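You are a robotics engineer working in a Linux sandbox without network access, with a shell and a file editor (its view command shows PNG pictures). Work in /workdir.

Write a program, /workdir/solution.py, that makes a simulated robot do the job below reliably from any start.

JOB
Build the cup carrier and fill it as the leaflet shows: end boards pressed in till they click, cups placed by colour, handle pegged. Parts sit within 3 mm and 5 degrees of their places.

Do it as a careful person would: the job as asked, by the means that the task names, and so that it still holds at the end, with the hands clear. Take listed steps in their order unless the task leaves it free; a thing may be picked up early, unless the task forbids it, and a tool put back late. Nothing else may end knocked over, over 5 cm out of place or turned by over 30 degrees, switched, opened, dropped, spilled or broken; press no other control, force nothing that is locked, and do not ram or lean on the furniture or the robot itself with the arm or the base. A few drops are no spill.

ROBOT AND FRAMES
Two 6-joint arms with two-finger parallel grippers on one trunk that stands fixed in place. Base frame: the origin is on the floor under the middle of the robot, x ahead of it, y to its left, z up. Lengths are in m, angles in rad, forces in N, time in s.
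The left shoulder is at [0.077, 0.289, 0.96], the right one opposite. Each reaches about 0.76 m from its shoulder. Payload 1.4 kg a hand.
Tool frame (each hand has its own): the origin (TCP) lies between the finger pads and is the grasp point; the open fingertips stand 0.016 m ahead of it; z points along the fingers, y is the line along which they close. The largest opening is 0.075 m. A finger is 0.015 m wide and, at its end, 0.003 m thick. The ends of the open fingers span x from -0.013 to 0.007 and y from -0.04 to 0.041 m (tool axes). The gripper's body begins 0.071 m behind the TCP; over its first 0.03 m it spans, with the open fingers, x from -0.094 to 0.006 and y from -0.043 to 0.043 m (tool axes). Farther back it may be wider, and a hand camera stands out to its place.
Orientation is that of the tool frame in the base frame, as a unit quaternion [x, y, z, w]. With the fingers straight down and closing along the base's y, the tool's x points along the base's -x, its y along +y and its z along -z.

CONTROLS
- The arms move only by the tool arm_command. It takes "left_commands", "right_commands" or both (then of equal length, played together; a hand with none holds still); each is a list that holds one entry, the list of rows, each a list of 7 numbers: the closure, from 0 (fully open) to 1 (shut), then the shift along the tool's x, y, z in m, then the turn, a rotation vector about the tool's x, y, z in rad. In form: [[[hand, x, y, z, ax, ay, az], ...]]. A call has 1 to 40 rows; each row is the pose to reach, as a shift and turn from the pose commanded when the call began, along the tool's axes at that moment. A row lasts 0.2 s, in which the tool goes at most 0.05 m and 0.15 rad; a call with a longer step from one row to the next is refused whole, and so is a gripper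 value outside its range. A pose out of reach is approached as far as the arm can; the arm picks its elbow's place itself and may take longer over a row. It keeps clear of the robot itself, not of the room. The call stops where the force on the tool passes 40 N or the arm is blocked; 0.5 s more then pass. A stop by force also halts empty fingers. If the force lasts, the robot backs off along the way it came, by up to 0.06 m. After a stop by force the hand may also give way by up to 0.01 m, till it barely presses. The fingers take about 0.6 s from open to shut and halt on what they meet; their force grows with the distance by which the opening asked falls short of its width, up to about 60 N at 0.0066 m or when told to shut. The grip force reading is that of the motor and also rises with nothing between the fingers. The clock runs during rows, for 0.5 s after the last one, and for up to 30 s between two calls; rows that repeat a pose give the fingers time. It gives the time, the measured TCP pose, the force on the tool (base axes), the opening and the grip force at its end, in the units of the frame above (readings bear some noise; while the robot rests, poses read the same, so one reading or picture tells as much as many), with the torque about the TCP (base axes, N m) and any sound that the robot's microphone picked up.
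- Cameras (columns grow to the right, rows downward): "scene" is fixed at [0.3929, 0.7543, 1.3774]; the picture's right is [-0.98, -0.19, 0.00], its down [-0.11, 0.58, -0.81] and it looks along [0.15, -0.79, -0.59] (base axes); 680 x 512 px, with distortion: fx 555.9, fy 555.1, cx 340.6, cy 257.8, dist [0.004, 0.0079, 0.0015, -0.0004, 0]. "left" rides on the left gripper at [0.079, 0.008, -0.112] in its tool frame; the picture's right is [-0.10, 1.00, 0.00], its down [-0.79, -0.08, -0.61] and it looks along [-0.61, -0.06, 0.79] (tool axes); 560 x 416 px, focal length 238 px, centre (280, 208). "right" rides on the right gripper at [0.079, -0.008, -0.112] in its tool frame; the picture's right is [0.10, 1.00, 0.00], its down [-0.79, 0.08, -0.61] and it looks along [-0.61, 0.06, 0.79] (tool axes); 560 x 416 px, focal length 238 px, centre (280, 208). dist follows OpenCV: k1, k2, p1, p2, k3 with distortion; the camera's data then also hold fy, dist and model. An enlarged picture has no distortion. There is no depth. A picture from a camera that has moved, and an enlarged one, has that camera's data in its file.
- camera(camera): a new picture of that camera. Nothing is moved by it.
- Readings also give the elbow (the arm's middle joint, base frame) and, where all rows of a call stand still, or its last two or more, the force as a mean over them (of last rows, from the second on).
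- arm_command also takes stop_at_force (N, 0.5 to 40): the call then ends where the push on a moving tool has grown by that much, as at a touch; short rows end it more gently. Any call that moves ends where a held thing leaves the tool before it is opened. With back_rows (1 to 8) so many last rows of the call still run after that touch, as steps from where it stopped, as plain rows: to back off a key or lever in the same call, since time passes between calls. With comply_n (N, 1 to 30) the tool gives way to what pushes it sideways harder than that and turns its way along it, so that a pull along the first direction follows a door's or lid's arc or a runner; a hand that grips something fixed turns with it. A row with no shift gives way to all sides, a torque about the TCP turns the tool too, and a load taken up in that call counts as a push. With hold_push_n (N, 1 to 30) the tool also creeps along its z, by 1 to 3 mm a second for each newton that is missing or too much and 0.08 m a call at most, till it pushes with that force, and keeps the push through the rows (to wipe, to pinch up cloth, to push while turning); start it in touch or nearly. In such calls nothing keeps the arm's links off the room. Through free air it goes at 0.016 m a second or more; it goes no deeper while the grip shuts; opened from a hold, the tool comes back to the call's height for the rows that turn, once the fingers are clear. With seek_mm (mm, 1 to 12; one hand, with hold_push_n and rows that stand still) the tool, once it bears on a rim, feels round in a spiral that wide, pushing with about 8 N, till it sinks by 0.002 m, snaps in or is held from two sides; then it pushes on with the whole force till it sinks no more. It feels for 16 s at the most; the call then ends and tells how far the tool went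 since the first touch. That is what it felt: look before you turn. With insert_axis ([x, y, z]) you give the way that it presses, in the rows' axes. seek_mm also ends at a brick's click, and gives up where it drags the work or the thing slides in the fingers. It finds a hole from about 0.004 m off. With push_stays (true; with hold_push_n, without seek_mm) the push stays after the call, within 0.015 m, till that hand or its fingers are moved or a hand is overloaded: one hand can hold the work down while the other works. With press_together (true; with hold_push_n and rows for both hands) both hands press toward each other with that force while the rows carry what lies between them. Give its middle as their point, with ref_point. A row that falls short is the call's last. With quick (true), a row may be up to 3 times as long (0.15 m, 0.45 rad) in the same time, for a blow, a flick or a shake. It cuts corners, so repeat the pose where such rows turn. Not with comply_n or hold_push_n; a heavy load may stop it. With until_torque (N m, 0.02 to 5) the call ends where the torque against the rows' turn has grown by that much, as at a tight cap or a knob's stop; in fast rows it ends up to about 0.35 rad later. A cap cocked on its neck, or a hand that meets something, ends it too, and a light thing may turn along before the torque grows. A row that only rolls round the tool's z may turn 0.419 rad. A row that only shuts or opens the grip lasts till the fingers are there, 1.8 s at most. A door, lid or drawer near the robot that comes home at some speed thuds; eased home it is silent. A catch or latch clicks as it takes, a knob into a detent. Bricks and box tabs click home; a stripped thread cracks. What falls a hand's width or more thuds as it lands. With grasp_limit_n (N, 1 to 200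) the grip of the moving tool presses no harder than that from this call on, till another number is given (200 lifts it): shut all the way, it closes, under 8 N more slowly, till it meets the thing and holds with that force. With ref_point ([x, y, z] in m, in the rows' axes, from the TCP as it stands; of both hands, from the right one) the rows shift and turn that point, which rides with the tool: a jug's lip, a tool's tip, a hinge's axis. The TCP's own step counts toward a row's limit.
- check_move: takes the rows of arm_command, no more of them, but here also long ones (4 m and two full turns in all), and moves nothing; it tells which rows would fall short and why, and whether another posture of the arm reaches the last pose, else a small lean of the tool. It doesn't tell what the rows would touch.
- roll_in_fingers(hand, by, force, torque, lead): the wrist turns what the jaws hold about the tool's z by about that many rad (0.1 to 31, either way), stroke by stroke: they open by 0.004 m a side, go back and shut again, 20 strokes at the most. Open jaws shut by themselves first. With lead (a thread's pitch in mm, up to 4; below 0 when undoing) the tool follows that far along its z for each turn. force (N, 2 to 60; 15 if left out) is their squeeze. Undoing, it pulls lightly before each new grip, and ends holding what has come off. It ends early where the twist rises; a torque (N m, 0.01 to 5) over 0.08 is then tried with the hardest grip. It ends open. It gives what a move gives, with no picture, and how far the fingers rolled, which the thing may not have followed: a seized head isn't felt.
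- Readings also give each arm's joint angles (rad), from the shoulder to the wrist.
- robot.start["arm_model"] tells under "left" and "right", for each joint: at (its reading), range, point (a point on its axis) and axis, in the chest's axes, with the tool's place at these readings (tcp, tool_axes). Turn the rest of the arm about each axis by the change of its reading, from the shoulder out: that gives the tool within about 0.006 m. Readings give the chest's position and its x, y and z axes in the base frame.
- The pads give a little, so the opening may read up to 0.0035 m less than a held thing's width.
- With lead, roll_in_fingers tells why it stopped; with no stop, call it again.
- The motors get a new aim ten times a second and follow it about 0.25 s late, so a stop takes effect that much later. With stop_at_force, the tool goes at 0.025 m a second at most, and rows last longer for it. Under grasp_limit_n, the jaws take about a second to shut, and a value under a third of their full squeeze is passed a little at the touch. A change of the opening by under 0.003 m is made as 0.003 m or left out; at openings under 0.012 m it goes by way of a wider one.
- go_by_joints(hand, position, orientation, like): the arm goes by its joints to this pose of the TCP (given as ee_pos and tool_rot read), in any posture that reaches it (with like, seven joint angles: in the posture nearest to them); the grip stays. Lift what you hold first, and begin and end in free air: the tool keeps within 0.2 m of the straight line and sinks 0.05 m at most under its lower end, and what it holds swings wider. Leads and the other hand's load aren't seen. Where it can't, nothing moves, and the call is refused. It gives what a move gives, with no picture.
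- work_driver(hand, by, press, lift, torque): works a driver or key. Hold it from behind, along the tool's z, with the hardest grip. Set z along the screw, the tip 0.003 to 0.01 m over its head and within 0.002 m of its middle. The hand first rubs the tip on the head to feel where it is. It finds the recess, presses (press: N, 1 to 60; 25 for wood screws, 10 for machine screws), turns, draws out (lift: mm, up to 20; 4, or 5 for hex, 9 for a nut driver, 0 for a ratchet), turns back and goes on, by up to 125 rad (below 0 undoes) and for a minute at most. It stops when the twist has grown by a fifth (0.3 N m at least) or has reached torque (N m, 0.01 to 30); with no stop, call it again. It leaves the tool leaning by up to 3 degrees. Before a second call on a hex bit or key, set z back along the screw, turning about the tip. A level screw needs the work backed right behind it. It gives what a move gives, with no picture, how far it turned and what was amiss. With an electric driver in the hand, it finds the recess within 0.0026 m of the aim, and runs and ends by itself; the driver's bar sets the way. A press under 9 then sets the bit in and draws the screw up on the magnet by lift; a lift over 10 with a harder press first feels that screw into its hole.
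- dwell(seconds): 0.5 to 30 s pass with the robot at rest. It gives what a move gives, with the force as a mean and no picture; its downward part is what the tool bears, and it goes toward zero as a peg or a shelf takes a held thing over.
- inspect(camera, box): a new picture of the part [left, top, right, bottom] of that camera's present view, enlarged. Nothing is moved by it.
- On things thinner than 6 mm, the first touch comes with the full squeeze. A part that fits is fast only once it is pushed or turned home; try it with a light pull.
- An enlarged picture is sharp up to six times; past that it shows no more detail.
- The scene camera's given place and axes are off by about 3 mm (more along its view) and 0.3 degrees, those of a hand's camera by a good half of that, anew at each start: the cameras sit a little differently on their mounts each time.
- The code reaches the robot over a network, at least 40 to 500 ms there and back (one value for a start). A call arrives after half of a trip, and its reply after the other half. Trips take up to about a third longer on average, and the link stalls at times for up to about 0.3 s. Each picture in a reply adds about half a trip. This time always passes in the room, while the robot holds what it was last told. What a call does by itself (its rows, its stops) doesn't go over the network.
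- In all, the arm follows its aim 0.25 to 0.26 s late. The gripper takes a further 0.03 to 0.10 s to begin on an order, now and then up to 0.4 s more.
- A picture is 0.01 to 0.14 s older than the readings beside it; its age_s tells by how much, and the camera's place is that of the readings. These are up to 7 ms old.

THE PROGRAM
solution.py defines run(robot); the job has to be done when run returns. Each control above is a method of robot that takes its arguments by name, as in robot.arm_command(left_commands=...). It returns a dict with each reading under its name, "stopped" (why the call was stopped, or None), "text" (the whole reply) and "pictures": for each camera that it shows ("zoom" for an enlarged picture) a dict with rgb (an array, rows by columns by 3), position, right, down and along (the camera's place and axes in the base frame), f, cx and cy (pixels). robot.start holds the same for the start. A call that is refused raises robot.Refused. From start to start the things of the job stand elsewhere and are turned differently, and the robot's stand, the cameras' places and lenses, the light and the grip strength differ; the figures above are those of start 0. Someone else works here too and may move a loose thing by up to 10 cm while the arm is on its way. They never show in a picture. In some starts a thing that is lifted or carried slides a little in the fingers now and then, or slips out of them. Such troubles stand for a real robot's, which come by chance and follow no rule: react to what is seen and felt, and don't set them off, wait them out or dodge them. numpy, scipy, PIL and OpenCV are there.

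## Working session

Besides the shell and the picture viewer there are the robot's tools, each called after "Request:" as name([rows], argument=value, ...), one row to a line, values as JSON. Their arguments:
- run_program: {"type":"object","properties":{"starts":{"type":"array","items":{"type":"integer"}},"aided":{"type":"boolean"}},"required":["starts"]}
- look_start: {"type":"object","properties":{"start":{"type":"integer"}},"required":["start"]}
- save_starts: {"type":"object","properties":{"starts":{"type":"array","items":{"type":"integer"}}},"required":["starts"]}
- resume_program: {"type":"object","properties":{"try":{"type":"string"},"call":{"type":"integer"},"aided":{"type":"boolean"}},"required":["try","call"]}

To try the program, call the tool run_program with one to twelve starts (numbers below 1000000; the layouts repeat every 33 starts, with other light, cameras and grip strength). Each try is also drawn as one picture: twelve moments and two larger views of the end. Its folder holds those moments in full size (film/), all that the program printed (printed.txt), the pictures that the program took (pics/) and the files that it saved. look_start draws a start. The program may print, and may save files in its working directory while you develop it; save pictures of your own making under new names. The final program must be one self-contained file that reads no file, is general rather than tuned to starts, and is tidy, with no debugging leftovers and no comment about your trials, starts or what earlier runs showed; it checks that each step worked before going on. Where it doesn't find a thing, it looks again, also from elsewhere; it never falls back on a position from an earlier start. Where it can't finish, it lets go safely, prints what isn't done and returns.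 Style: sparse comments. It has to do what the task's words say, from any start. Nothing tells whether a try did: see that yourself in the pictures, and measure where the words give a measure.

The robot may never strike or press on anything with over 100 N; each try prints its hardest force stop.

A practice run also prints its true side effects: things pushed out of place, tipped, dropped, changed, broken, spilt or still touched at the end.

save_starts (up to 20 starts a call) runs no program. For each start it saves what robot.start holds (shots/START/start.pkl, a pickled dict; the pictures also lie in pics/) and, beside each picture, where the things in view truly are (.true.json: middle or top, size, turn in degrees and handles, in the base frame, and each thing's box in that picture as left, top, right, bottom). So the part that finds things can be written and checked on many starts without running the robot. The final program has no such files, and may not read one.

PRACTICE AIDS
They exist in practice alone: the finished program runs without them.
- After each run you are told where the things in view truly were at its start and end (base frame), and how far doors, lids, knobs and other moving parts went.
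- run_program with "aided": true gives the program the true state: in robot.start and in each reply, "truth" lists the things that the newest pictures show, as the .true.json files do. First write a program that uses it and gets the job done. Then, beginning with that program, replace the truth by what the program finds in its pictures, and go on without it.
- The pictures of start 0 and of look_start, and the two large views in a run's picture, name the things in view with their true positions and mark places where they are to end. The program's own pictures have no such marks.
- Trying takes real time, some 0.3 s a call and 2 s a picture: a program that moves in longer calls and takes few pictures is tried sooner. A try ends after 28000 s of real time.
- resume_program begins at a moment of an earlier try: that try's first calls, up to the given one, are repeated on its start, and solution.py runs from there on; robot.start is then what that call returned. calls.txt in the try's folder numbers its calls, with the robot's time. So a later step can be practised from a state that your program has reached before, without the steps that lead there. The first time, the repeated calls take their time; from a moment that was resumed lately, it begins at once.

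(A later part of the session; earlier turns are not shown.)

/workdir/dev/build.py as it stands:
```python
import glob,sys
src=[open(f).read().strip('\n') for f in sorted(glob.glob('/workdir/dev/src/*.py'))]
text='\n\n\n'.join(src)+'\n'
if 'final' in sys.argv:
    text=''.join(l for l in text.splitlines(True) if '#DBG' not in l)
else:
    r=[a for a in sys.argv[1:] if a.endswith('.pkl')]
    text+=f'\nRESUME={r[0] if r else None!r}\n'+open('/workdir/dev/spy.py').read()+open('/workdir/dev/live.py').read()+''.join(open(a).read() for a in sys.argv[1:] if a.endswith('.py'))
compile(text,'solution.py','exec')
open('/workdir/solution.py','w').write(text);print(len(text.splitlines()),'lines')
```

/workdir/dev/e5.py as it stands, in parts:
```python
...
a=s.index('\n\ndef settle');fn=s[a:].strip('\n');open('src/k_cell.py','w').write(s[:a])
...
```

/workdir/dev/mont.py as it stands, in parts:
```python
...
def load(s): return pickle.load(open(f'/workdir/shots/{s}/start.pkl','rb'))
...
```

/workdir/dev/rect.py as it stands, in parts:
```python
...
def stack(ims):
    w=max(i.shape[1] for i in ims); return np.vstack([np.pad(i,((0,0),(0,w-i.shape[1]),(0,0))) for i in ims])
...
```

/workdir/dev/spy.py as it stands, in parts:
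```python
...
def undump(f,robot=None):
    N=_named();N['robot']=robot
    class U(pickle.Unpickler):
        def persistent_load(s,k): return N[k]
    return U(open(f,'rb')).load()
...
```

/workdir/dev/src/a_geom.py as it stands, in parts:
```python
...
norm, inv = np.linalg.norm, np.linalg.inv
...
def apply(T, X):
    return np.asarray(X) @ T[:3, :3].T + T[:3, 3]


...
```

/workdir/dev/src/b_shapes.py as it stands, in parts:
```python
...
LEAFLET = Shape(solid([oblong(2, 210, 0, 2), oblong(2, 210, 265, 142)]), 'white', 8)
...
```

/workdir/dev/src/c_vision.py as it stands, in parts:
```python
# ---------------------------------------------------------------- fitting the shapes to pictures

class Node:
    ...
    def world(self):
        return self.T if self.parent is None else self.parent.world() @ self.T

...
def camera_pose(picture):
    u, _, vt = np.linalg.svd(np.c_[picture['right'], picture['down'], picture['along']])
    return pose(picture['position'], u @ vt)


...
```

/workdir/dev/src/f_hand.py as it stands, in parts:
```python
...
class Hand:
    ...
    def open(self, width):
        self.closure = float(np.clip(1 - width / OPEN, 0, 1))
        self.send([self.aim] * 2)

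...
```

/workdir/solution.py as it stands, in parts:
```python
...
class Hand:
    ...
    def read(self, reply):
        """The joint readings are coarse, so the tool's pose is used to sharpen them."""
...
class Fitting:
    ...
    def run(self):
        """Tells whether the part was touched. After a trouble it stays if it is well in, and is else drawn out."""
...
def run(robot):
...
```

```bash
cd /workdir/dev; sed -n 311,590p src/m_job.py
```

```text
        """The best (cost, hand, grasp, pick) by which a part can be taken at all."""
        kind = KINDS[part.shape]
        for grasps, without in ((kind.grasps, [part]), (kind.close_grasps, [part]), (kind.odd_grasps, [])):
            if picks := reach(self.spaces(*without), part.shape, [part.world()], grasps=grasps):
                return min(((key[1].cost + pick.cost, *key, pick) for key, pick in picks.items()), key=first)
        return np.inf, None, None, None

    def plan_push(self, part, way, far):
        """The best (cost, hand, joints) with which shut fingers push a part so far along a level way.

        They may come down beside that way, clear of a neighbour, and then feel their way along that."""
        tools, asides, costs = pushers(part.dots(), part.middle(), way)
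        steps = [HOVER * EZ, 0 * EZ, *np.outer(np.linspace(0, far + 0.01, 5), way), far * way, far * way + HOVER * EZ]
        steps, plans, hull = np.array([pose(step) for step in steps]), [], hull_at(0)
        for space, shy in zip(self.spaces(part), self.spaces()):
            joints, strain = awkwardness(space.hand, steps @ tools[:, None])
            tips = np.einsum('pij,kj->pki', tools[:, :3, :3], hull[hull[:, 2] > -0.02][::9]) + tools[:, None, :3, 3]
            strain[shy.things.query(tips, distance_upper_bound=5 * MM)[0].min(1) < 5 * MM] = np.inf
            for k in np.argsort(costs + strain)[:min(60, np.isfinite(strain).sum())]:
                if min(shy.gap(q, hull, 0) for q in joints[k, :2]) > 4.5 * MM:
                    gap = min(space.gap(q, hull, 0) for q in joints[k])
                    joints[k, 2:-2] = space.hand.joints_for(pose(-1.4 * asides[k]) @ steps[2:-2] @ tools[k])[0]
                    plans.append((costs[k] + strain[k] + tightness(gap), space.hand, joints[k]))
        return min(plans, key=first, default=(np.inf, None, None))

    def shove_block(self, peg):
        """Pushes the peg block a little way off a peg that lies against it, once at most; tells whether it did."""
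        block, far = self.stand, 0.028
        if self.shoved or block not in self.things or peg.shape is not PEG or stands_in(peg, block):
            return False
        spot = apply(inv(block.world()), peg.middle())
        gaps = (abs(spot) - STAND.hi)[:2]
        way = -np.sign(spot[gaps.argmax()]) * block.world()[:3, gaps.argmax()]
        floor = Floor([n for n in self.things if n not in (block, *self.pegs)], self.table)
        there = pose(far * way) @ block.world()
        if gaps.max() < 0.03 and floor.room(there[None], sparse(STAND.dots, 0.01))[0] > 0.005:
            cost, hand, joints = self.plan_push(block, way, far)
            spy('shove', cost, way)  #DBG
            if cost < np.inf:
                self.shoved = True
                self.sweep(block, hand, joints, there)
        return self.shoved

    def plan_nudge(self, part, limit):
        """A push that takes a loose part to where the cost of taking it is under the limit."""
        others, X, foot = [n for n in self.things if n is not part], part.dots(), part.parent
        relief, tree, start, best = Relief(others), tree_of(*(n.dots() for n in others)), foot.T, (limit, None)
        neighbour = min(others, key=lambda n: norm(n.dots() - part.middle(), axis=1).min())
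        along = yaw_of((neighbour if part.shape is PEG else part).world())
        for angle, far in itertools.product(range(0, 360, 15 if part.shape is PEG else 45), (0.035, 0.07)):
            way = turn(z=along + angle * DEG)[:3, 0]
            moved = X + np.linspace(0, far, 8)[:, None, None] * way
            sunk, middle = (relief.under(moved) < -3 * MM).mean(1), (part.middle() + far * way)[:2]
            if sunk.max() > sunk[0] + (0.12 if part.shape is PEG else 0.015) or self.table.depth(middle) < 0.05:
                continue
            cost, hand, joints = self.plan_push(part, way, far)
            cost = 0.3 * cost + 15 * far + 30 * max(norm(abs(middle) - [0.06, 0.3]) - 0.5, 0)
            if cost < best[0]:
                foot.T = pose(far * way) @ start
                cost += min(self.any_hold(part)[0], 30 - 300 * np.minimum(tree.query(moved[-1])[0], 0.04).mean())
                spy('nudge', angle, far, round(cost, 1), hand.name)  #DBG
                best = min(best, (cost, (hand, joints, part.world())), key=first)
                foot.T = start
        return best[1]

    def blocker(self, part):
        """A peg, or else the carrier, that keeps a part from being taken or raked, and the points that the arm passes."""
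        things, pegs = self.things, [n for n in self.pegs if n in self.things and not self.fitted(n) and n is not part]
        try:
            for node in sorted(pegs, key=lambda n: norm(n.middle() - part.middle())) + [self.base]:
                self.things = [n for n in self.things if n not in self.family(node)]
                cost, hand, _, pick = self.any_hold(part)
                if way := (hand, pick.joints) if cost < POOR else self.plan_rake(part):
                    return node, np.vstack([n.dots() for q in way[1] for n in way[0].ghost(q)])
            return None, None
        finally:
            self.things = things

    def clear_way(self, part):
        """Moves what keeps the hands from a part; tells whether there was such a thing."""
        node, lane = self.blocker(part)
        if node is self.base and self.drags < 3 and (plan := self.plan_way(part, lane)):
            self.shift_carrier(plan)
            return True
        if node in self.pegs:
            self.count('a peg lies in the way')
            _, hand, grasp, pick, put = self.plan_relay(node, self.picks(node), self.puts(node), part)
            if hand:
                self.take(node, hand, grasp, pick)
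                self.set_down(hand, put)
                return True
        return False

    def rake(self, part):
        """Tells whether a stroke was made; strokes that get the bar nowhere are given up for the time being."""
        stand = round(100 * norm(part.middle()[:2])), sum(map(len, self.left()))
        self.rakes[stand] += 1
        if plan := self.rakes[stand] < 5 and self.plan_rake(part):
            self.sweep(part, *plan)
        return bool(plan)

    def fetch(self, parts):
        """Where the parts lie badly, one is raked nearer, given room, pushed into the open or taken in any way at all."""
        holds = {part: self.any_hold(part) for part in parts}
        part = min(holds, key=lambda p: holds[p][0])
        cost, hand, grasp, pick = holds[part]
        spy('SALVAGE', part.name, cost, hand and (hand.name, tw(grasp.T), pick.gap, pick.cost))  #DBG
        if self.rake(part) or cost > POOR and self.clear_way(part):
            return
        cost += 4 * self.missed[part]
        if cost > POOR and self.family(part) == [part] and (plan := self.plan_nudge(part, cost)):
            if self.count(f'the {part.name} lies badly') < 3 or not self.shove_block(part):
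                self.sweep(part, *plan)
        elif hand:
            self.take(part, hand, grasp, pick)
        elif not self.shove_block(part):
            raise Failed(f'the {part.name} is out of reach')

    def beyond_reach(self, part):
        keys = dict.fromkeys(itertools.product(self.hands, KINDS[part.shape].grasps), 0)
        return outlook(part.parent.T[None], part.shape, part.T, keys)[0] == np.inf

    def choose(self, picks, puts):
        """The part to go on with, the plan for it, and whether that leads straight to its seat."""
        plans = {part: pair(picks[part], puts[part]) for part in picks}
        part = min(plans, key=lambda p: plans[p][0] + 5 * (p.shape.hue == 'white'))
        best = part, plans[part], True
        for p in picks if plans[part][0] > 11 else ():
            relay = self.plan_relay(p, picks[p], puts[p])
            if relay[0] + 1 < best[1][0]:
                best = p, relay, False
        return best

    def advance(self, parts):
        """Does the next thing that brings one of these parts nearer to its seat."""
        held = [hand.load for hand in self.hands if hand.load]
        if not any(part in self.things for part in parts):
            self.find_again(parts[0])
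        parts = [part for part in parts if part in self.things]
        urgent = held or [part for part in parts if part in self.fallen]
        bar_is_loose = self.bar in self.things and self.family(self.bar) == [self.bar]
        if not urgent and bar_is_loose and self.beyond_reach(self.bar) and self.rake(self.bar):
            return None
        picks = {part: self.picks(part) for part in urgent or parts}
        if not any(picks.values()):
            return self.fetch(picks)
        if not urgent and self.drags < 4 and (plan := self.plan_drag(parts, picks)):
            return self.shift_carrier(plan)
        puts = {part: self.puts(part) for part in picks}
        part, (cost, hand, grasp, pick, put), direct = self.choose(picks, puts)
        if hand is None or part not in parts:
            if held:
                return self.renew_hold(next(iter(picks[part]))[0])
            if not puts[part] and not urgent:
                raise Failed(f'the place of the {part.name} is out of reach')
            return self.fetch(picks)
        spy('PLAN', part.name, hand.name, direct, round(cost, 1), tw(grasp.T), pick.gap, put.gap, put.joints[0])  #DBG
        host = self.host(part.shape)
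        seat = seated(inv(host.world()) @ put.part, host, KINDS[part.shape].play)
        if not held:
            self.take(part, hand, grasp, pick)
        if direct:
            self.put(hand, put, seat)
            if part in self.cups and all(map(self.fitted, self.cups)):
                self.touch_up()
        else:
            self.set_down(hand, put)

    def recover(self, upset):
        """Notes what is lost; where the same trouble keeps coming, the hands make a fresh start."""
        goes = self.count(str(upset))
        if upset.lost and goes >= upset.patience:
            self.lost.append(upset.lost)
        for hand in self.hands:
            if hand.load in self.lost:
                self.empty(hand)
            elif goes > 1 and not hand.load:
                self.park(hand)
        for hand in self.hands:
            if hand.load and goes in (2, 4) and not self.lost and not isinstance(upset, Slid):
                self.renew_hold(hand, goes > 2)

    def left(self):
        return [[part for part in step if not self.fitted(part)] for step in self.steps]

    def proceed(self):
        """Does one more thing; tells whether that was the last."""
        while self.lost:
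            self.find_again(self.lost[0])
            self.lost = [n for n in self.lost if n is not self.lost[0]]
        proud = [n for n in self.family(self.base)[1:] if -(misfit(n) @ KINDS[n.shape].way).mean() > 2.5 * MM]
        if not any(hand.load for hand in self.hands) and self.mend(proud):
            return False
        if parts := next(filter(None, self.left()), None):
            self.advance(parts)
        else:
            self.touch_up()
        return not parts

    def work(self):
        upset = None
        for _ in range(130):
            checkpoint(self)  #DBG
            try:
                if upset:
                    upset, last = None, upset
                    self.recover(last)
                if self.proceed():
                    return
            except Upset as trouble:
                print(trouble)
                spy('UPSET', trouble)  #DBG
                upset = trouble
        raise Failed('it takes too many goes')

    def put_aside(self, hand):
        """Lays what a hand still holds on a free spot of the table, as low as it can, and lets go."""
        others = [n for n in self.things if n is not hand.load]
        floor, space, plans = Floor(others, self.table), self.space(hand, shy=False), []
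        X, hull = apply(inv(hand.tool.T), hand.load.dots()), hull_at(hand.grasp.wide)
        tilts = [hanging(0, 0, 0, heading, lean) @ turn(z=roll * DEG) for heading, lean, roll
                 in itertools.product(range(-90, 91, 30), (0, 25, 50, 70), range(-90, 91, 45))]
        for bonus, tilt in [(5, pose(r=hand.tool.T[:3, :3]))] + [(0, tilt) for tilt in tilts]:
            low, outline = min(apply(tilt, X)[:, 2].min(), apply(tilt, hull)[:, 2].min() - 6 * MM), sparse(apply(tilt, X), 0.02)
            places = floor.places([[0.25, -0.5], [0.6, 0.5]], 0.04, [0], outline, 0.025)
            tools = places @ shift(z=-low) @ tilt
            joints, cost = awkwardness(hand, np.stack([tools, shift(z=HOVER) @ tools], 1))
            cost += 100 * (apply(tilt, X)[:, 2].mean() - low) - 80 * floor.room(places, outline) - bonus
            plans += [(cost[k], joints[k], tools[k]) for k in np.argsort(cost)[:3] if cost[k] < np.inf]
        with contextlib.suppress(Upset):
            self.park(self.other(hand))
        for _, joints, tool in sorted(plans, key=first)[:30]:
            if space.gap(joints[0], hull, 0) > 0.01 and self.try_travel(hand, joints[1]):
                break
        else:
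            tool = shift(z=-Relief(others).under(apply(hand.tool.T, np.vstack([X, hull]))).min()) @ hand.tool.T
        hand.slide(tool, 0.2)
        self.empty(hand)

    def finish(self, reviewed):
        """Leaves the hands empty and clear, and says what isn't done."""
        for hand, tidy in itertools.product(self.hands, (self.put_aside, self.empty, self.park)):
            try:
                if hand.load or tidy == self.park:
                    tidy(hand)
            except (Failed, hand.robot.Refused) as trouble:
                print(trouble)
        missing = [part for parts in self.left() for part in parts]
        faults = {'not put in': [part.name for part in missing] if self.steps else ['everything'],
                  'not clicked in': [n.name for n in self.things if n.shape is END and n not in (*self.clicked, *missing)],
                  'off its place': [f'{part.name} by {d / MM:.1f} mm' for part, d in self.off.items() if d > 3 * MM]}
        for fault, names in faults.items():
            if names:
                print(f'{fault}:', ', '.join(names))
        if not any(faults.values()):
            print('the carrier is built, filled and pegged' if reviewed else 'the last check is not done')

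    def empty(self, hand):
        set_free(hand.load)
        self.let_go(hand, min(OPEN, hand.grasp.width + 0.02))


def run(robot):
    job = Job(robot)
    try:
        job.begin()
        job.work()
    except Exception as trouble:
        spy(__import__('traceback').format_exc())  #DBG
        print('giving up:', trouble)
        job.finish(False)
    else:
        job.finish(True)
```

```bash
cd /workdir; ls shots | tr '\n' ' '; ls shots/5 shots/5/pics; python - <<'E'
import json
d=json.load(open('shots/5/pics/000_scene.true.json'))
print(json.dumps(d)[:2500])
E
ls runs | tr '\n' ' '; ls runs/040_start110/pics | head -20
```

```text
0 1 10 11 12 13 14 15 16 17 18 19 2 20 21 22 23 24 25 26 27 28 29 3 30 31 32 4 5 6 7 8 9 shots/5:
pics
start.pkl

shots/5/pics:
000_left.json
000_left.png
000_left.true.json
000_right.json
000_right.png
000_right.true.json
000_scene.json
000_scene.png
000_scene.true.json
{"time_s": 0.0, "things": [{"name": "carrier base", "centre": [0.543, 0.094, 0.737], "size": [0.232, 0.154, 0.014], "yaw": 87.0, "tilt": 0, "foot_top_z": [0.73, 0.744], "box": [221, 213, 329, 293]}, {"name": "long slat", "centre": [0.483, 0.329, 0.761], "size": [0.214, 0.006, 0.05], "yaw": 12.0, "tilt": 0, "foot_top_z": [0.736, 0.786], "box": [153, 251, 195, 342]}, {"name": "long slat", "centre": [0.49, 0.294, 0.761], "size": [0.214, 0.006, 0.05], "yaw": 12.0, "tilt": 0, "foot_top_z": [0.736, 0.786], "box": [168, 245, 211, 336]}, {"name": "long slat", "centre": [0.498, 0.259, 0.761], "size": [0.214, 0.006, 0.05], "yaw": 12.0, "tilt": 0, "foot_top_z": [0.736, 0.786], "box": [184, 238, 225, 329]}, {"name": "cross slat", "centre": [0.467, 0.399, 0.757], "size": [0.008, 0.148, 0.042], "yaw": -78.0, "tilt": 0, "foot_top_z": [0.736, 0.778], "box": [128, 278, 160, 342]}, {"name":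 "cross slat", "centre": [0.475, 0.364, 0.757], "size": [0.008, 0.148, 0.042], "yaw": -78.0, "tilt": 0, "foot_top_z": [0.736, 0.778], "box": [144, 272, 176, 336]}, {"name": "tall tea cup", "centre": [0.368, -0.149, 0.766], "size": [0.049, 0.048, 0.072], "yaw": -37.0, "tilt": 0, "foot_top_z": [0.73, 0.802], "box": [384, 289, 408, 314]}, {"name": "tall tea cup", "centre": [0.448, -0.218, 0.766], "size": [0.049, 0.048, 0.072], "yaw": -3.0, "tilt": 0, "foot_top_z": [0.73, 0.802], "box": [405, 247, 431, 274]}, {"name": "tall tea cup", "centre": [0.402, -0.329, 0.766], "size": [0.049, 0.048, 0.072], "yaw": 159.0, "tilt": 0, "foot_top_z": [0.73, 0.802], "box": [457, 257, 485, 283]}, {"name": "tall tea cup", "centre": [0.588, -0.135, 0.766], "size": [0.049, 0.048, 0.072], "yaw": 55.0, "tilt": 0, "foot_top_z": [0.73, 0.802], "box": [357, 195, 379, 224]}, {"name": "tall tea cup", "centre": [0.504, -0.097, 0.766], "size": [0.049, 0.048, 0.072], "yaw": -128.0, "tilt": 0, "foot_top_z": [0.73, 0.802], "box": [349, 234, 371, 262]}, {"name": "tall tea cup", "centre": [0.566, -0.231, 0.766], "size": [0.049, 0.048, 0.072], "yaw": 34.0, "tilt": 0, "foot_top_z": [0.73, 0.802], "box": [399, 197, 423, 225]}, {"name": "handle bar", "centre": [0.478, -0.43, 0.738], "size": [0.244, 0.014, 0.016], "yaw": -177.0, "tilt": 0, "foot_top_z": [0.73, 0.746], "box": [480, 186, 521, 285]}, {"name": "handle peg", "centre": [0.478, -0.31, 0.761], "size": [0.014, 0.014, 0.049], "yaw": -2.0, "tilt": 0, "foot_top_z": [0.737, 0.786], "box": [449, 237, 457, 245]}, {"name": "handle peg", "centre": [0.602, -0.355, 0.737], "size": [
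002_start1 004_start8 005_start8 006_start0 006_start16 006_start23 007_start8 008_start1 008_start23 008_start5 009_start1 010_start1 011_start0 011_start1 011_start12 011_start14 011_start15 011_start16 011_start21 011_start28 011_start3 011_start5 012_start1 012_start14 013_start1 013_start14 013_start5 014_start1 015_start1 016_start1 016_start12 016_start14 017_start1 017_start12 017_start14 018_start1 018_start12 018_start14 019_start1 019_start12 019_start14 020_start14 021_start14 022_start0 022_start1 022_start12 022_start15 022_start16 022_start5 023_start0 023_start1 023_start10 023_start12 023_start15 023_start16 023_start2 023_start4 023_start6 023_start7 023_start8 023_start9 024_start1 024_start14 024_start5 025_start2 026_start2 027_start0 027_start1 027_start10 027_start12 027_start15 027_start16 027_start2 027_start21 027_start3 027_start4 027_start8 027_start9 028_start16 029_start16 030_start44 030_start46 030_start50 030_start51 030_start52 030_start53 030_start55 030_start56 030_start57 030_start58 030_start59 030_start60 031_start1 031_start21 031_start39 031_start4 031_start40 031_start47 031_start59 031_start61 031_start62 031_start63 031_start64 031_start65 032_start66 032_start67 032_start68 032_start69 032_start70 032_start71 032_start72 032_start73 032_start74 032_start75 032_start76 032_start77 033_start66 033_start67 033_start68 033_start69 033_start70 033_start71 033_start72 033_start73 033_start74 033_start75 033_start76 033_start78 034_start66 034_start73 034_start78 034_start79 034_start80 034_start81 034_start82 034_start83 034_start84 034_start85 034_start86 034_start87 035_start88 035_start89 035_start90 035_start91 035_start92 035_start93 035_start94 035_start95 035_start96 035_start97 035_start98 035_start99 036_start100 036_start101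 036_start102 036_start103 036_start104 036_start105 036_start106 036_start107 036_start108 036_start109 036_start120 036_start129 037_start106 038_start106 039_start120 040_start110 040_start111 040_start112 040_start113 040_start114 040_start115 040_start116 040_start117 040_start118 040_start119 040_start121 040_start129 041_start129 ls: cannot access 'runs/040_start110/pics': No such file or directory
```

```bash
cd /workdir; python - <<'E'
import json
for n in (0,5,7,13):
  for cam in ('scene','left','right'):
    d=json.load(open(f'shots/{n}/pics/000_{cam}.true.json'))
    print(n,cam,[ (t['name'],t.get('box')) for t in d['things'] if t['name'] not in('long slat','cross slat','tall tea cup','handle peg','handle bar','end board','carrier base')], [k for k in d])
E
ls surveys | tr '\n' ' '; ls runs/040_start110 | sed 's/[0-9]\+//' | sort | uniq -c
```

```text
0 scene [] ['time_s', 'things']
0 left [] ['time_s', 'things']
0 right [] ['time_s', 'things']
5 scene [] ['time_s', 'things']
5 left [] ['time_s', 'things']
5 right [] ['time_s', 'things']
7 scene [] ['time_s', 'things']
7 left [] ['time_s', 'things']
7 right [] ['time_s', 'things']
13 scene [] ['time_s', 'things']
13 left [] ['time_s', 'things']
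13 right [] ['time_s', 'things']
66.pkl 73.pkl 78.pkl 79.pkl 80.pkl 81.pkl 82.pkl 83.pkl 84.pkl 85.pkl 86.pkl 87.pkl 90.pkl 96.pkl 97.pkl       1 calls.txt
     27 ck.pkl
      1 film
      1 film.png
      1 log.txt
    165 look.jpg
      1 moves.pkl
      1 printed.txt
      1 solution.py
      1 truth.pkl
```

View /workdir/shots/7/pics/000_scene.png

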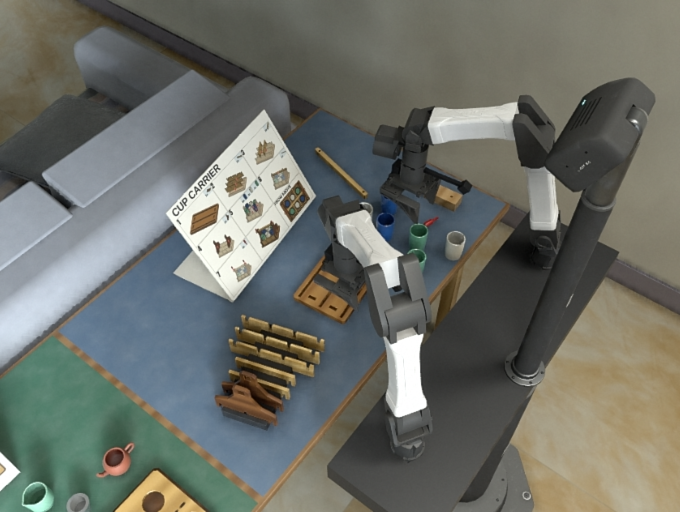

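```bash
cd /workdir/dev; cat mkenv.py; python - <<'E'
import cv2,numpy as np
ims=[]
for n in range(33):
    im=cv2.imread(f'/workdir/shots/{n}/pics/000_scene.png')
    ims.append(cv2.putText(cv2.resize(im,(340,256),interpolation=cv2.INTER_AREA),str(n),(5,20),0,0.7,(0,0,255),2))
ims+= [0*ims[0]]*3
cv2.imwrite('v/a.png',np.vstack([np.hstack(ims[i*6:i*6+6]) for i in range(6)]))
E
```

```text
from off import *
E={}
for n in range(33):
    H,S=world(n);x=min(min(t.dots()[:,0].min() for t in S.things)-.03,S.base.world()[0,3]-.16)
    E[n]=dict(bounds=np.array([[x,-.6],[x+.7,.6]]),leaflet=flat(2,0,0),stand=None)
    if os.path.exists(f'st{n}.pkl'):
        d=pickle.load(open(f'st{n}.pkl','rb'));T=dict(d['T']);E[n]=dict(bounds=d['bounds'],leaflet=T['leaflet'],stand=T['peg block']);print(n,d['bounds'].ravel(),round(x,2),tw(T['leaflet']))
pickle.dump(E,open('env.pkl','wb'))
```

View /workdir/dev/v/a.png

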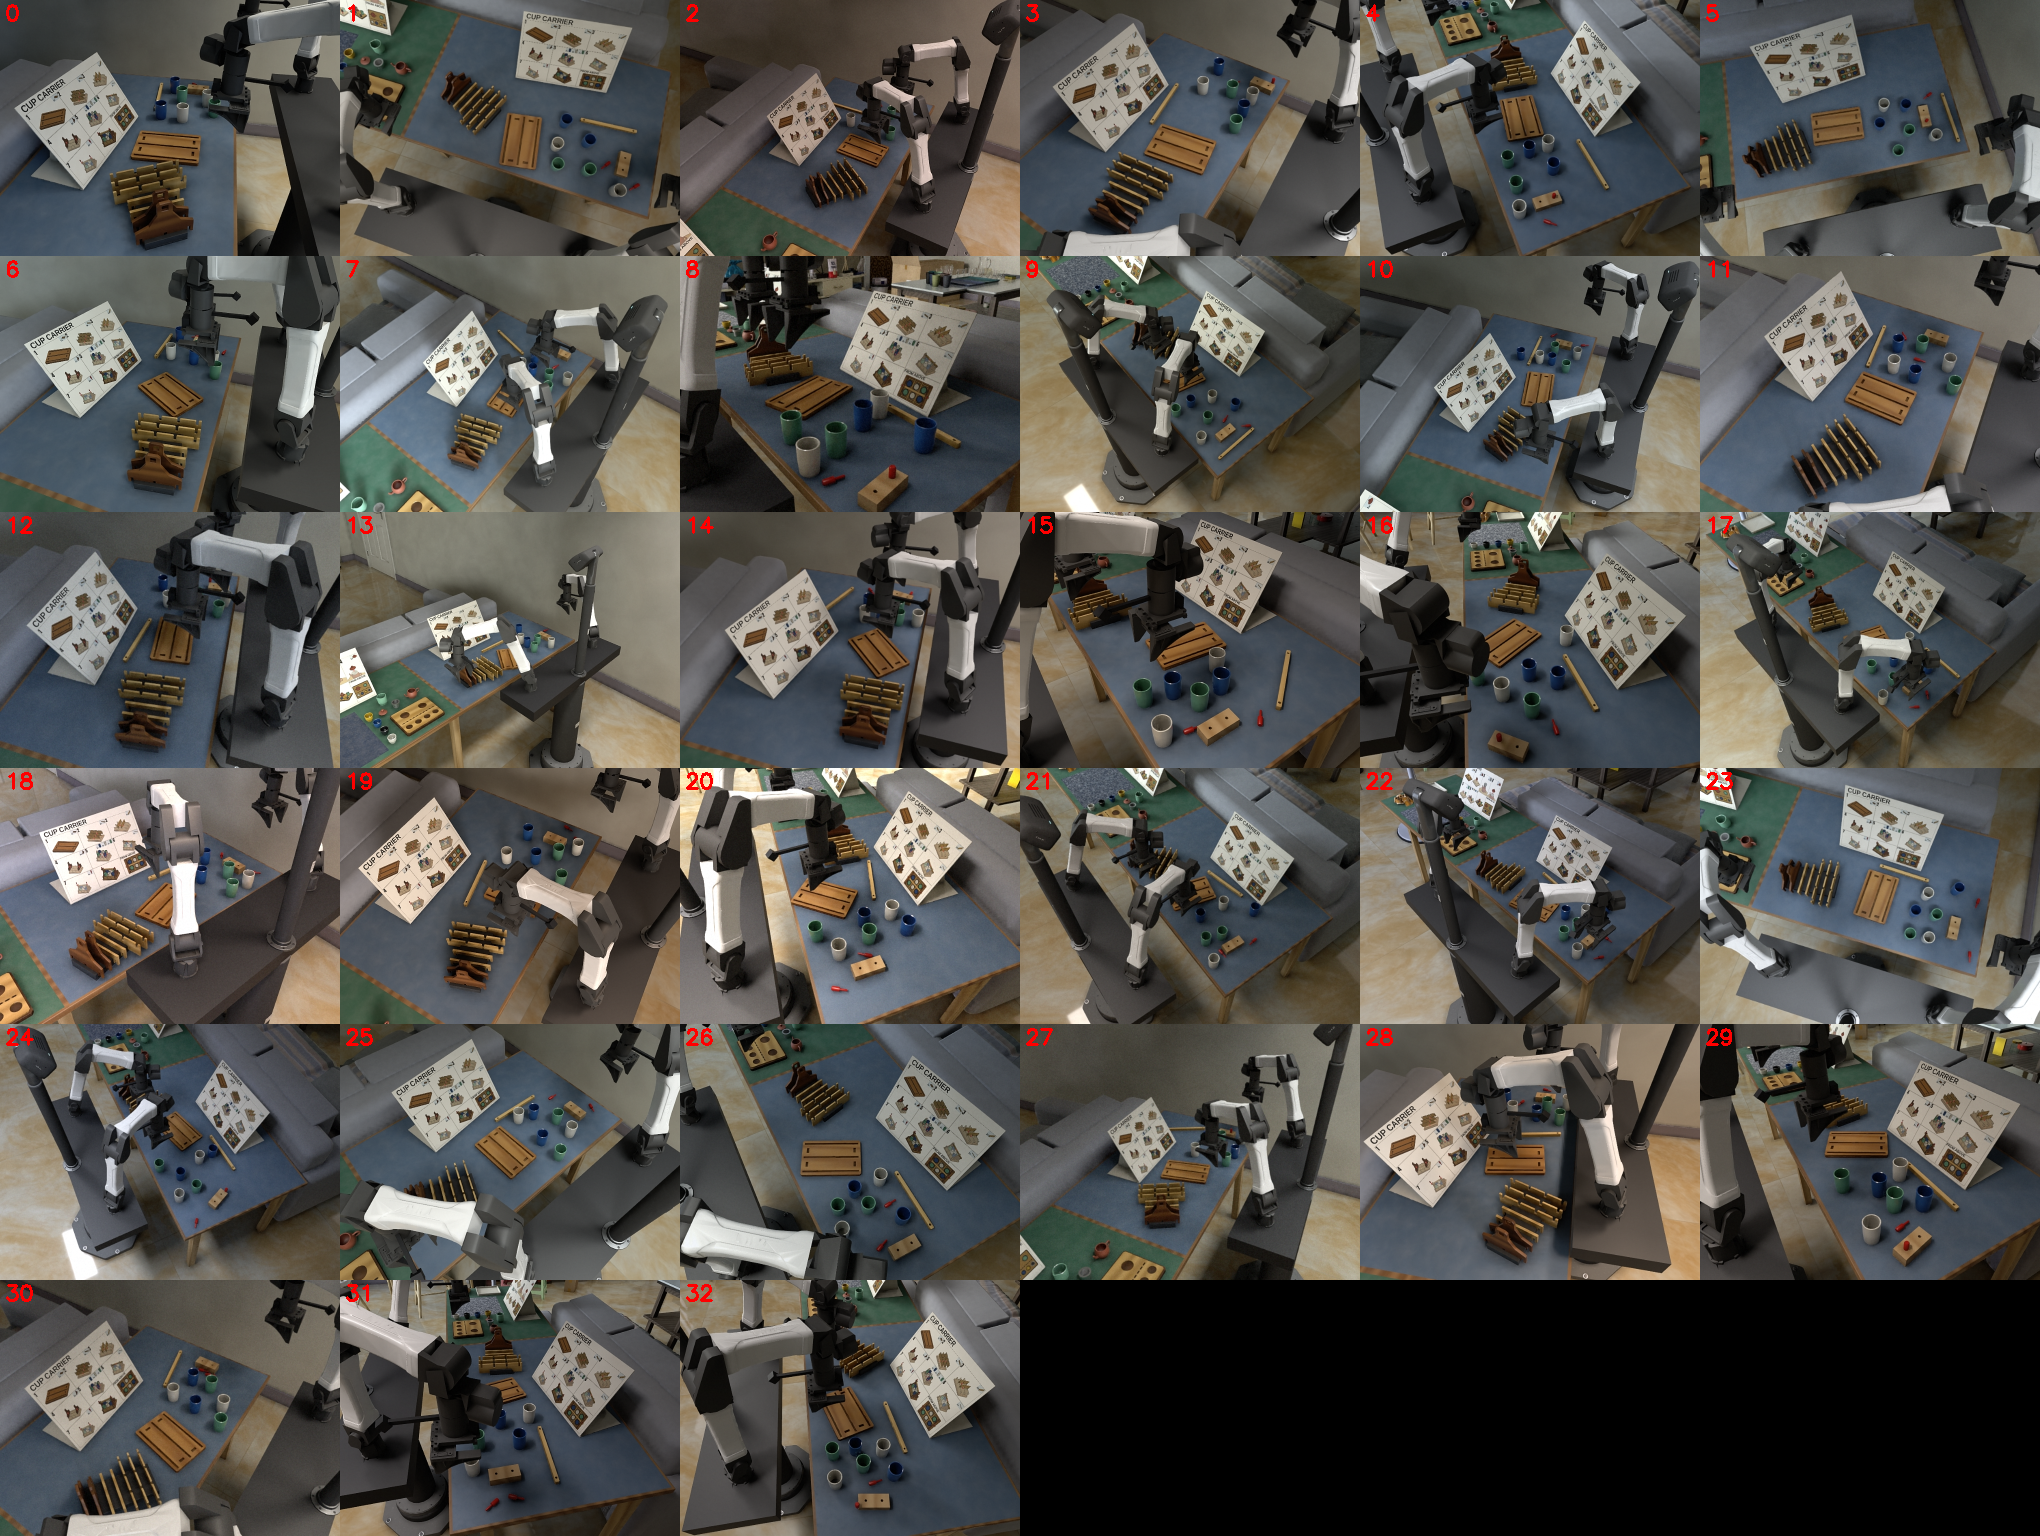

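```bash
cd /workdir/dev; cat > t117.py <<'E'
import cv2,numpy as np,pickle,glob
from dbg import *
import json
poses={}
for d in sorted(glob.glob('../runs/0[34]*_start*')):
    n=int(d.split('start')[1])%33
    cks=sorted(glob.glob(d+'/ck*.pkl'))
    if cks and n not in poses: poses[n]=cks[0]
print(sorted(poses))
d=pickle.load(open(poses[11],'rb')) if 0 else None
E
python t117.py; sed -n 1,60p spy.py; cat live.py
```

```text
[0, 1, 2, 3, 4, 5, 6, 7, 8, 9, 10, 11, 12, 13, 14, 15, 16, 17, 18, 19, 20, 21, 22, 23, 24, 25, 26, 27, 28, 29, 30, 31, 32]
import os,time,pickle,io
def spy(*a): print('  .',*a,flush=True)
def spy_reply(hand,reply): pass
def spy_look(*a): pass
def spy_fit(*a): pass
def checkpoint(*a): pass
def tw(T): d=twist(T); return np.round(np.r_[d[:3]*1e3,d[3:]/DEG],1)
def _named():
    G=globals();N={k:v for k,v in G.items() if isinstance(v,Shape) or (isinstance(v,type) and k in('Node','View','Hand','Job','Stock','Cell','Grasp','Option','Area'))}
    for k in('FINGERS','LIMBS'): N.update({f'{k}{i}':s for i,s in enumerate(G[k])})
    N.update({f'g{j}_{i}':g for j,k in enumerate(KINDS.values()) for i,g in enumerate(k.grasps)})
    N.update({f'o{j}_{i}':g for j,k in enumerate(KINDS.values()) for i,g in enumerate(k.close_grasps+k.odd_grasps)})
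    N.update({'cup'+k:s for k,s in CUPS.items()});return N
def dump(obj,f):
    ids={id(v):k for k,v in _named().items()}
    class P(pickle.Pickler):
        def persistent_id(s,o): return 'robot' if hasattr(type(o),'is_robot') and not isinstance(o,type) else ids.get(id(o))
    with open(f,'wb') as o: P(o).dump(obj)
def undump(f,robot=None):
    N=_named();N['robot']=robot
    class U(pickle.Unpickler):
        def persistent_load(s,k): return N[k]
    return U(open(f,'rb')).load()
def draw(view,nodes,hiders,sc=2,fit=None,gain=.7):
    im=cv2.resize((255*(view.rgb/255.)**gain).astype(np.uint8),None,fx=sc,fy=sc,interpolation=cv2.INTER_CUBIC)
    for o in ([o for o in fit.lines if o.view is view] if fit else [Outline(view,n,hiders,7) for n in nodes]):
        if not len(o.X):continue
        uv=o.locate()
        if not fit:o.aim()
        for i,(u,a,s) in enumerate(zip(uv,o.along,o.span)):
            col=(0,255,255) if not fit else (0,255,0) if o.hold[i]>.4 else (255,0,255)
            p,q=[tuple(np.round(((u+k*a*s*.15+.5)*sc-.5)*16).astype(int)) for k in (-1,1)]
            cv2.line(im,p,q,col,1,cv2.LINE_AA,4)
    return im
def spy_move(*a): pass
def spy_views(*a): pass
def upgrade(job):
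    if not hasattr(job,'missed'): job.missed=Counter();job.clicked={n for n in job.home if n.shape is END}
    return job
_up=upgrade
def upgrade(job):
    _up(job)
    if not hasattr(job,'rakes'): job.rakes=Counter()
    return job
_up2=upgrade
def upgrade(job):
    _up2(job)
    if not hasattr(job,'table'): job.table=Area(job.bounds)
    return job
_up3=upgrade
def upgrade(job):
    _up3(job)
    if not hasattr(job,'shoved'): job.shoved=False;job.stand=next(n for n in job.stock if n.shape is STAND)
    return job
np.set_printoptions(legacy='1.25',precision=4,suppress=True,linewidth=200)
class Proxy:
    is_robot=True;truth=[]
    def __init__(s,r): s.r,s.start,s.Refused,s.n,s.t=r,r.start,r.Refused,0,0
    def __getattr__(s,k):
        def f(**a):
            s.n+=1;out=getattr(s.r,k)(**a);s.t=out.get('time_s',s.t);s.truth=(s.truth+[out['truth']])[-2:] if 'truth' in out and k in('camera','inspect') else s.truth;return out
        return f
def spy(*a):
    with open('log.txt','a') as f: print(f'{PX.n} {PX.t:.0f}s',*a,file=f)
def spy_reply(hand,reply):
    t=[l for l in reply['text'].splitlines() if not l.startswith(('left_','right_','time_s','chest','left joints','right joints'))]
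    if t: spy('   reply',hand.name,' | '.join(t)[:260])
def spy_look(job,views,*a):
    for v in views: v.tones={}
    dump((job,views,*a),f'look{PX.n:04d}.pkl')
def spy_fit(job,views,fit,subject):
    with open('truth.pkl','ab') as f: pickle.dump(dict(n=PX.n,truth=PX.truth[-len(views):],subject=job.things.index(subject),held=[job.things.index(h.load) for h in job.hands if h.load],est=[(n.name,n.world(),n.middle(),n.chain()[-1] is job.base.parent) for n in job.things]),f)
    ims=[draw(v,None,None,1,fit) for v in views];h=max(i.shape[0] for i in ims)
    cv2.imwrite(f'look{PX.n:04d}.jpg',np.hstack([np.pad(i,((0,h-i.shape[0]),(0,0),(0,0))) for i in ims])[...,::-1])
def checkpoint(job): spy('checkpoint');dump((job,PX.n),f'ck{PX.n:04d}.pkl')
def spy_move(h,before,drag,pace,free):
    with open('moves.pkl','ab') as f: pickle.dump(dict(n=PX.n,side=h.side,q0=before,q=h.q,goal=h.goal,drag=drag,sag=h.sag.copy(),push=h.push,pace=pace,free=free,load=h.load and h.load.name,force=h.force),f)
_run=run
def run(robot):
    global PX
    PX=Proxy(robot);t=time.time()
    try:
        if RESUME:
            job,PX.n=undump(RESUME,PX);upgrade(job);Job.__init__=lambda s,r:s.__dict__.update(job.__dict__);Job.begin=lambda s:None;_run(PX)
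        else: _run(PX)
    except Exception as e:
        import traceback;spy(traceback.format_exc());print('EXC',repr(e))
    spy('end',round(time.time()-t),round(time.process_time()))
def spy_views(views,family,known):
    cv2.imwrite(f'look{PX.n:04d}.jpg',draw(views[-1],family,family+known,1)[...,::-1])
    for v in views: v.tones={}
    dump((views,family,known),f'find{PX.n:04d}.pkl')
```

```bash
cd /workdir/dev; cat > t117.py <<'E'
import cv2,numpy as np,pickle,glob
from dbg import *
cks={}
for d in sorted(glob.glob('../runs/0[34]*_start*')):
    n=int(d.split('start')[1])%33
    c=sorted(glob.glob(d+'/ck*.pkl'))
    if c: cks[n]=c[0]
ims=[]
for n in range(33):
    try:
        job,_=undump(cks[n])
    except Exception as e: print(n,e);ims.append(np.zeros((150,220,3),np.uint8));continue
    leaf=[t for t in job.stock if t.shape is LEAFLET][0]
    pic=pickle.load(open(f'../shots/{n}/start.pkl','rb'))['pictures']['scene']
    T=camera_pose(pic)
    u,v=np.meshgrid(np.linspace(-0.05,-0.225,220),np.linspace(0.40,-0.02,150))
    X=np.stack([v*0.14,u,v*0.265],-1)
    P=apply(inv(T)@leaf.world(),X)
    uv=(pic['f']*P[...,:2]/P[...,2:]+[pic['cx'],pic['cy']]-.5).astype(np.float32)
    im=cv2.remap(pic['rgb'],uv,None,cv2.INTER_CUBIC).astype(float)
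    w=np.percentile(im.reshape(-1,3),85,axis=0)
    im=(255*np.clip(im/w,0,1)**0.6).astype(np.uint8)
    h=cv2.cvtColor(im,cv2.COLOR_RGB2HSV).astype(float);h[...,1]=np.clip(h[...,1]*2.2,0,255)
    im=cv2.cvtColor(h.astype(np.uint8),cv2.COLOR_HSV2BGR)
    ims.append(cv2.putText(im,str(n),(3,16),0,0.6,(0,0,255),2))
ims+= [0*ims[0]]*2
cv2.imwrite('v/a.png',np.vstack([np.hstack(ims[i*7:i*7+7]) for i in range(5)]))
E
python t117.py
```

```text
(no output)
```

View /workdir/dev/v/a.png

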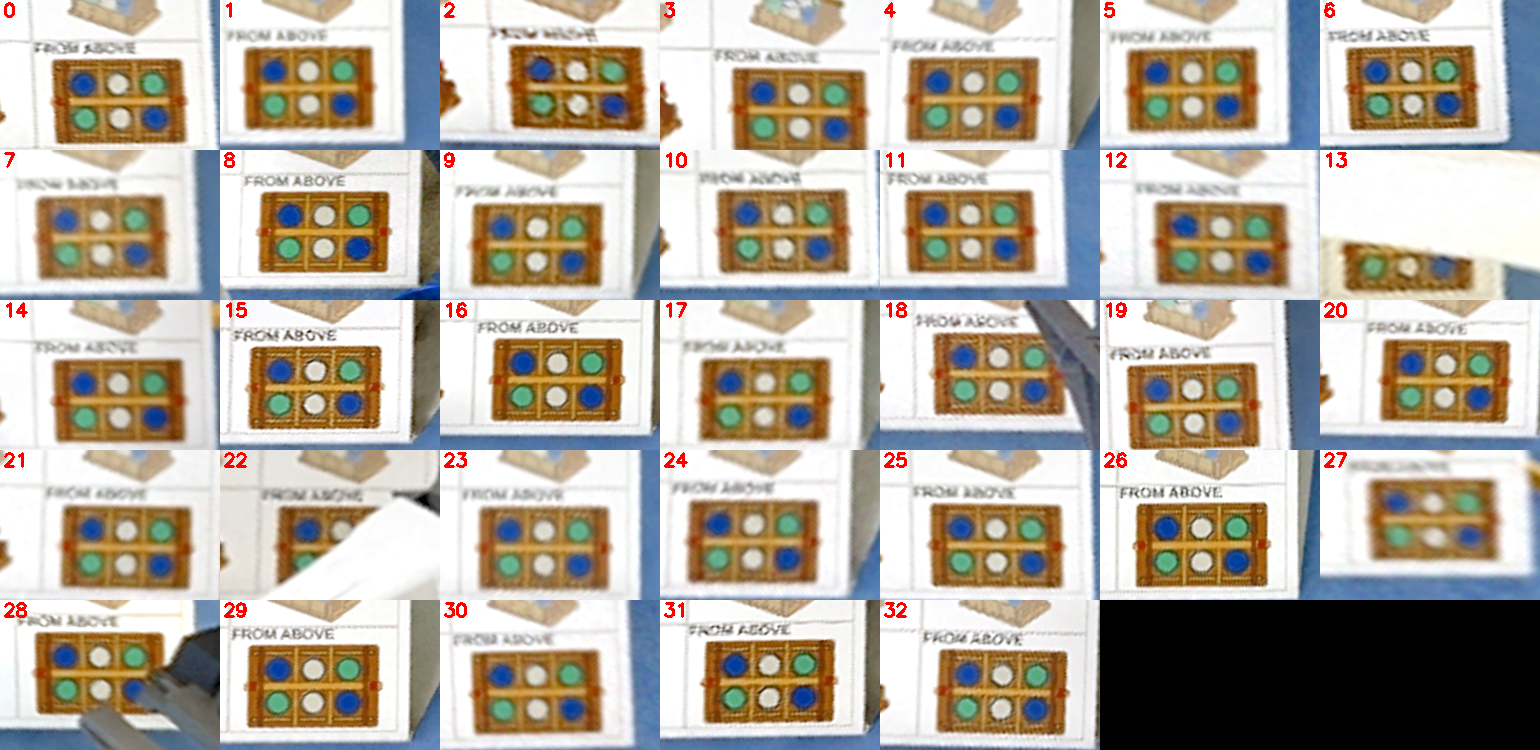

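```bash
cd /workdir/dev; cp -r src bak/src_041; grep -n '.\{121,\}' src/*.py | grep -v '#DBG'; cat ed.py; cat > unused.py <<'E'
import ast,re,collections,subprocess
subprocess.run(['python','build.py','final'])
s=open('/workdir/solution.py').read();t=ast.parse(s)
words=collections.Counter(re.findall(r'[A-Za-z_]\w*',s))
for n in ast.walk(t):
    if isinstance(n,(ast.FunctionDef,ast.ClassDef)) and words[n.name]<2 and not n.name.startswith('__'): print('unused def',n.name)
    if isinstance(n,ast.FunctionDef):
        st={m.id for m in ast.walk(n) if isinstance(m,ast.Name) and isinstance(m.ctx,ast.Store)}|{a.arg for a in n.args.args}
        ld={m.id for m in ast.walk(n) if isinstance(m,ast.Name) and isinstance(m.ctx,ast.Load)}
        u=st-ld-{'_','self'}
        if u: print(n.name,n.lineno,u)
for n in t.body:
    if isinstance(n,ast.Assign):
        for m in ast.walk(n):
            if isinstance(m,ast.Name) and isinstance(m.ctx,ast.Store) and words[m.id]<2: print('unused const',m.id)
sa={m.attr for m in ast.walk(t) if isinstance(m,ast.Attribute) and isinstance(m.ctx,ast.Store)}
la={m.attr for m in ast.walk(t) if isinstance(m,ast.Attribute) and isinstance(m.ctx,ast.Load)}
print('attrs',sa-la)
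import builtins
defined=set(dir(builtins))|{m.id for m in ast.walk(t) if isinstance(m,ast.Name) and isinstance(m.ctx,ast.Store)}|{m.arg for m in ast.walk(t) if isinstance(m,ast.arg)}|{m.name for m in ast.walk(t) if isinstance(m,(ast.FunctionDef,ast.ClassDef,ast.ExceptHandler))}|{(a.asname or a.name) for m in ast.walk(t) if isinstance(m,(ast.Import,ast.ImportFrom)) for a in m.names}
print('undefined',{m.id for m in ast.walk(t) if isinstance(m,ast.Name)}-defined)
E
python unused.py
```

```text
src/b_shapes.py:137:                  [[circle(r, z, x, 16) for r, z in ((3.3, -8), (3.3, 7.5), (3.8, 8))] for x in (-PEG_X, PEG_X)]), 'wood')
src/e_find.py:120:    for k, place in enumerate(itertools.chain([was] * seen, likely_places(views, root, nodes, known, area, level, period))):
src/e_find.py:221:    level = Rotation.from_euler('yxz', np.c_[random.integers(4, size=(count, 2)) * math.pi / 2, random.uniform(0, 7, count)])
src/e_find.py:233:            d = random.normal(size=(keep, 6)) * (random.random((keep, 6)) < 0.4) * sigma * 7 ** random.random((keep, 1)) * MM
src/e_find.py:243:        worth[norm(apply(inv(best), poses[:, :3, :3] @ shape.centre + poses[:, :3, 3]) - shape.centre, axis=1) < 0.005] = 0
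src/f_hand.py:157:            self.sag = self.sag + [0.25, 0.45, 0.45, 0.45, 0.25, 0.25] * np.clip(self.goal - self.q, -0.012, 0.012) * (drag != 0)
src/i_space.py:32:        return all(self.gap(q, hull) >= least for q in sorted(np.vstack([path[0], *legs]), key=lambda q: q[1] * 977 % 1))
src/j_grasps.py:92:    """One way to be at a part: its pose as the grasp takes it, and the joint angles along the stroke that leads there."""
src/k_cell.py:236:                worth = weigh(views, foot, family, known, LOOSE) if in_sight and norm(node.middle() - lost.middle()) < 0.3 else 1
src/m_job.py:16:    for heading, lean, roll in itertools.product(range(-45, 46, 15), (10, 20, 30, 37, 43, 48, 53, 57), (0, -50, 50, -70, 70)):
src/m_job.py:28:    """Poses of shut fingers just behind a part that has the points X, how far aside each is, and how poorly it pushes."""
src/m_job.py:120:            gaps = tree.query(np.einsum('pij,kj->pki', places[:, :3, :3], body) + places[:, None, :3, 3], 1, 0, 2, 0.03)[0]
src/m_job.py:172:        places = floor.places([[0.22, -0.52], [0.62, 0.53]], 0.03, yaws, sparse(apply(rest, part.shape.dots), 0.015), 0.025)
src/m_job.py:173:        costs = sum(outlook(places, part.shape, rest, {key: o.cost for key, o in ends.items()}) for ends in (picks, puts))
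src/m_job.py:200:        for grasp, spin in itertools.product(kind.grasps + kind.odd_grasps[2::16], kind.turns[::len(kind.turns) // 8 or 1]):
src/m_job.py:235:                joints, strain = awkwardness(hand, np.array([shift(z=HOVER) @ tools[0], *tools, away, shift(z=HOVER) @ away]))
src/m_job.py:259:        hand, grasp = min(options, key=lambda k: k[1].cost + options[k].cost + 20 * (part.shape is PEG and slanting(k[1])))
src/m_job.py:377:        """A peg, or else the carrier, that keeps a part from being taken or raked, and the points that the arm passes."""
src/m_job.py:413:        """Where the parts lie badly, one is raked nearer, given room, pushed into the open or taken in any way at all."""
src/m_job.py:534:            low, outline = min(apply(tilt, X)[:, 2].min(), apply(tilt, hull)[:, 2].min() - 6 * MM), sparse(apply(tilt, X), 0.02)
src/m_job.py:560:                  'not clicked in': [n.name for n in self.things if n.shape is END and n not in (*self.clicked, *missing)],
import sys
def rep(f,a,b,n=1):
    p='/workdir/dev/src/'+f;s=open(p).read()
    assert s.count(a)>=1,(f,a)
    assert n==0 or s.count(a)==n,(f,a,s.count(a))
    open(p,'w').write(s.replace(a,b))
def cut(f,a,z,b):
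    "replace from the start of a up to (not including) z; z=None: to the end"
    p='/workdir/dev/src/'+f;s=open(p).read()
    assert s.count(a)==1,(f,a,s.count(a))
    i=s.index(a);j=len(s) if z is None else s.index(z,i+1)
    open(p,'w').write(s[:i]+b+s[j:])
2845 lines
bias 1999 {'depth'}
bring_home 2201 {'goes'}
advance 2710 {'cost'}
attrs {'force'}
undefined set()
```

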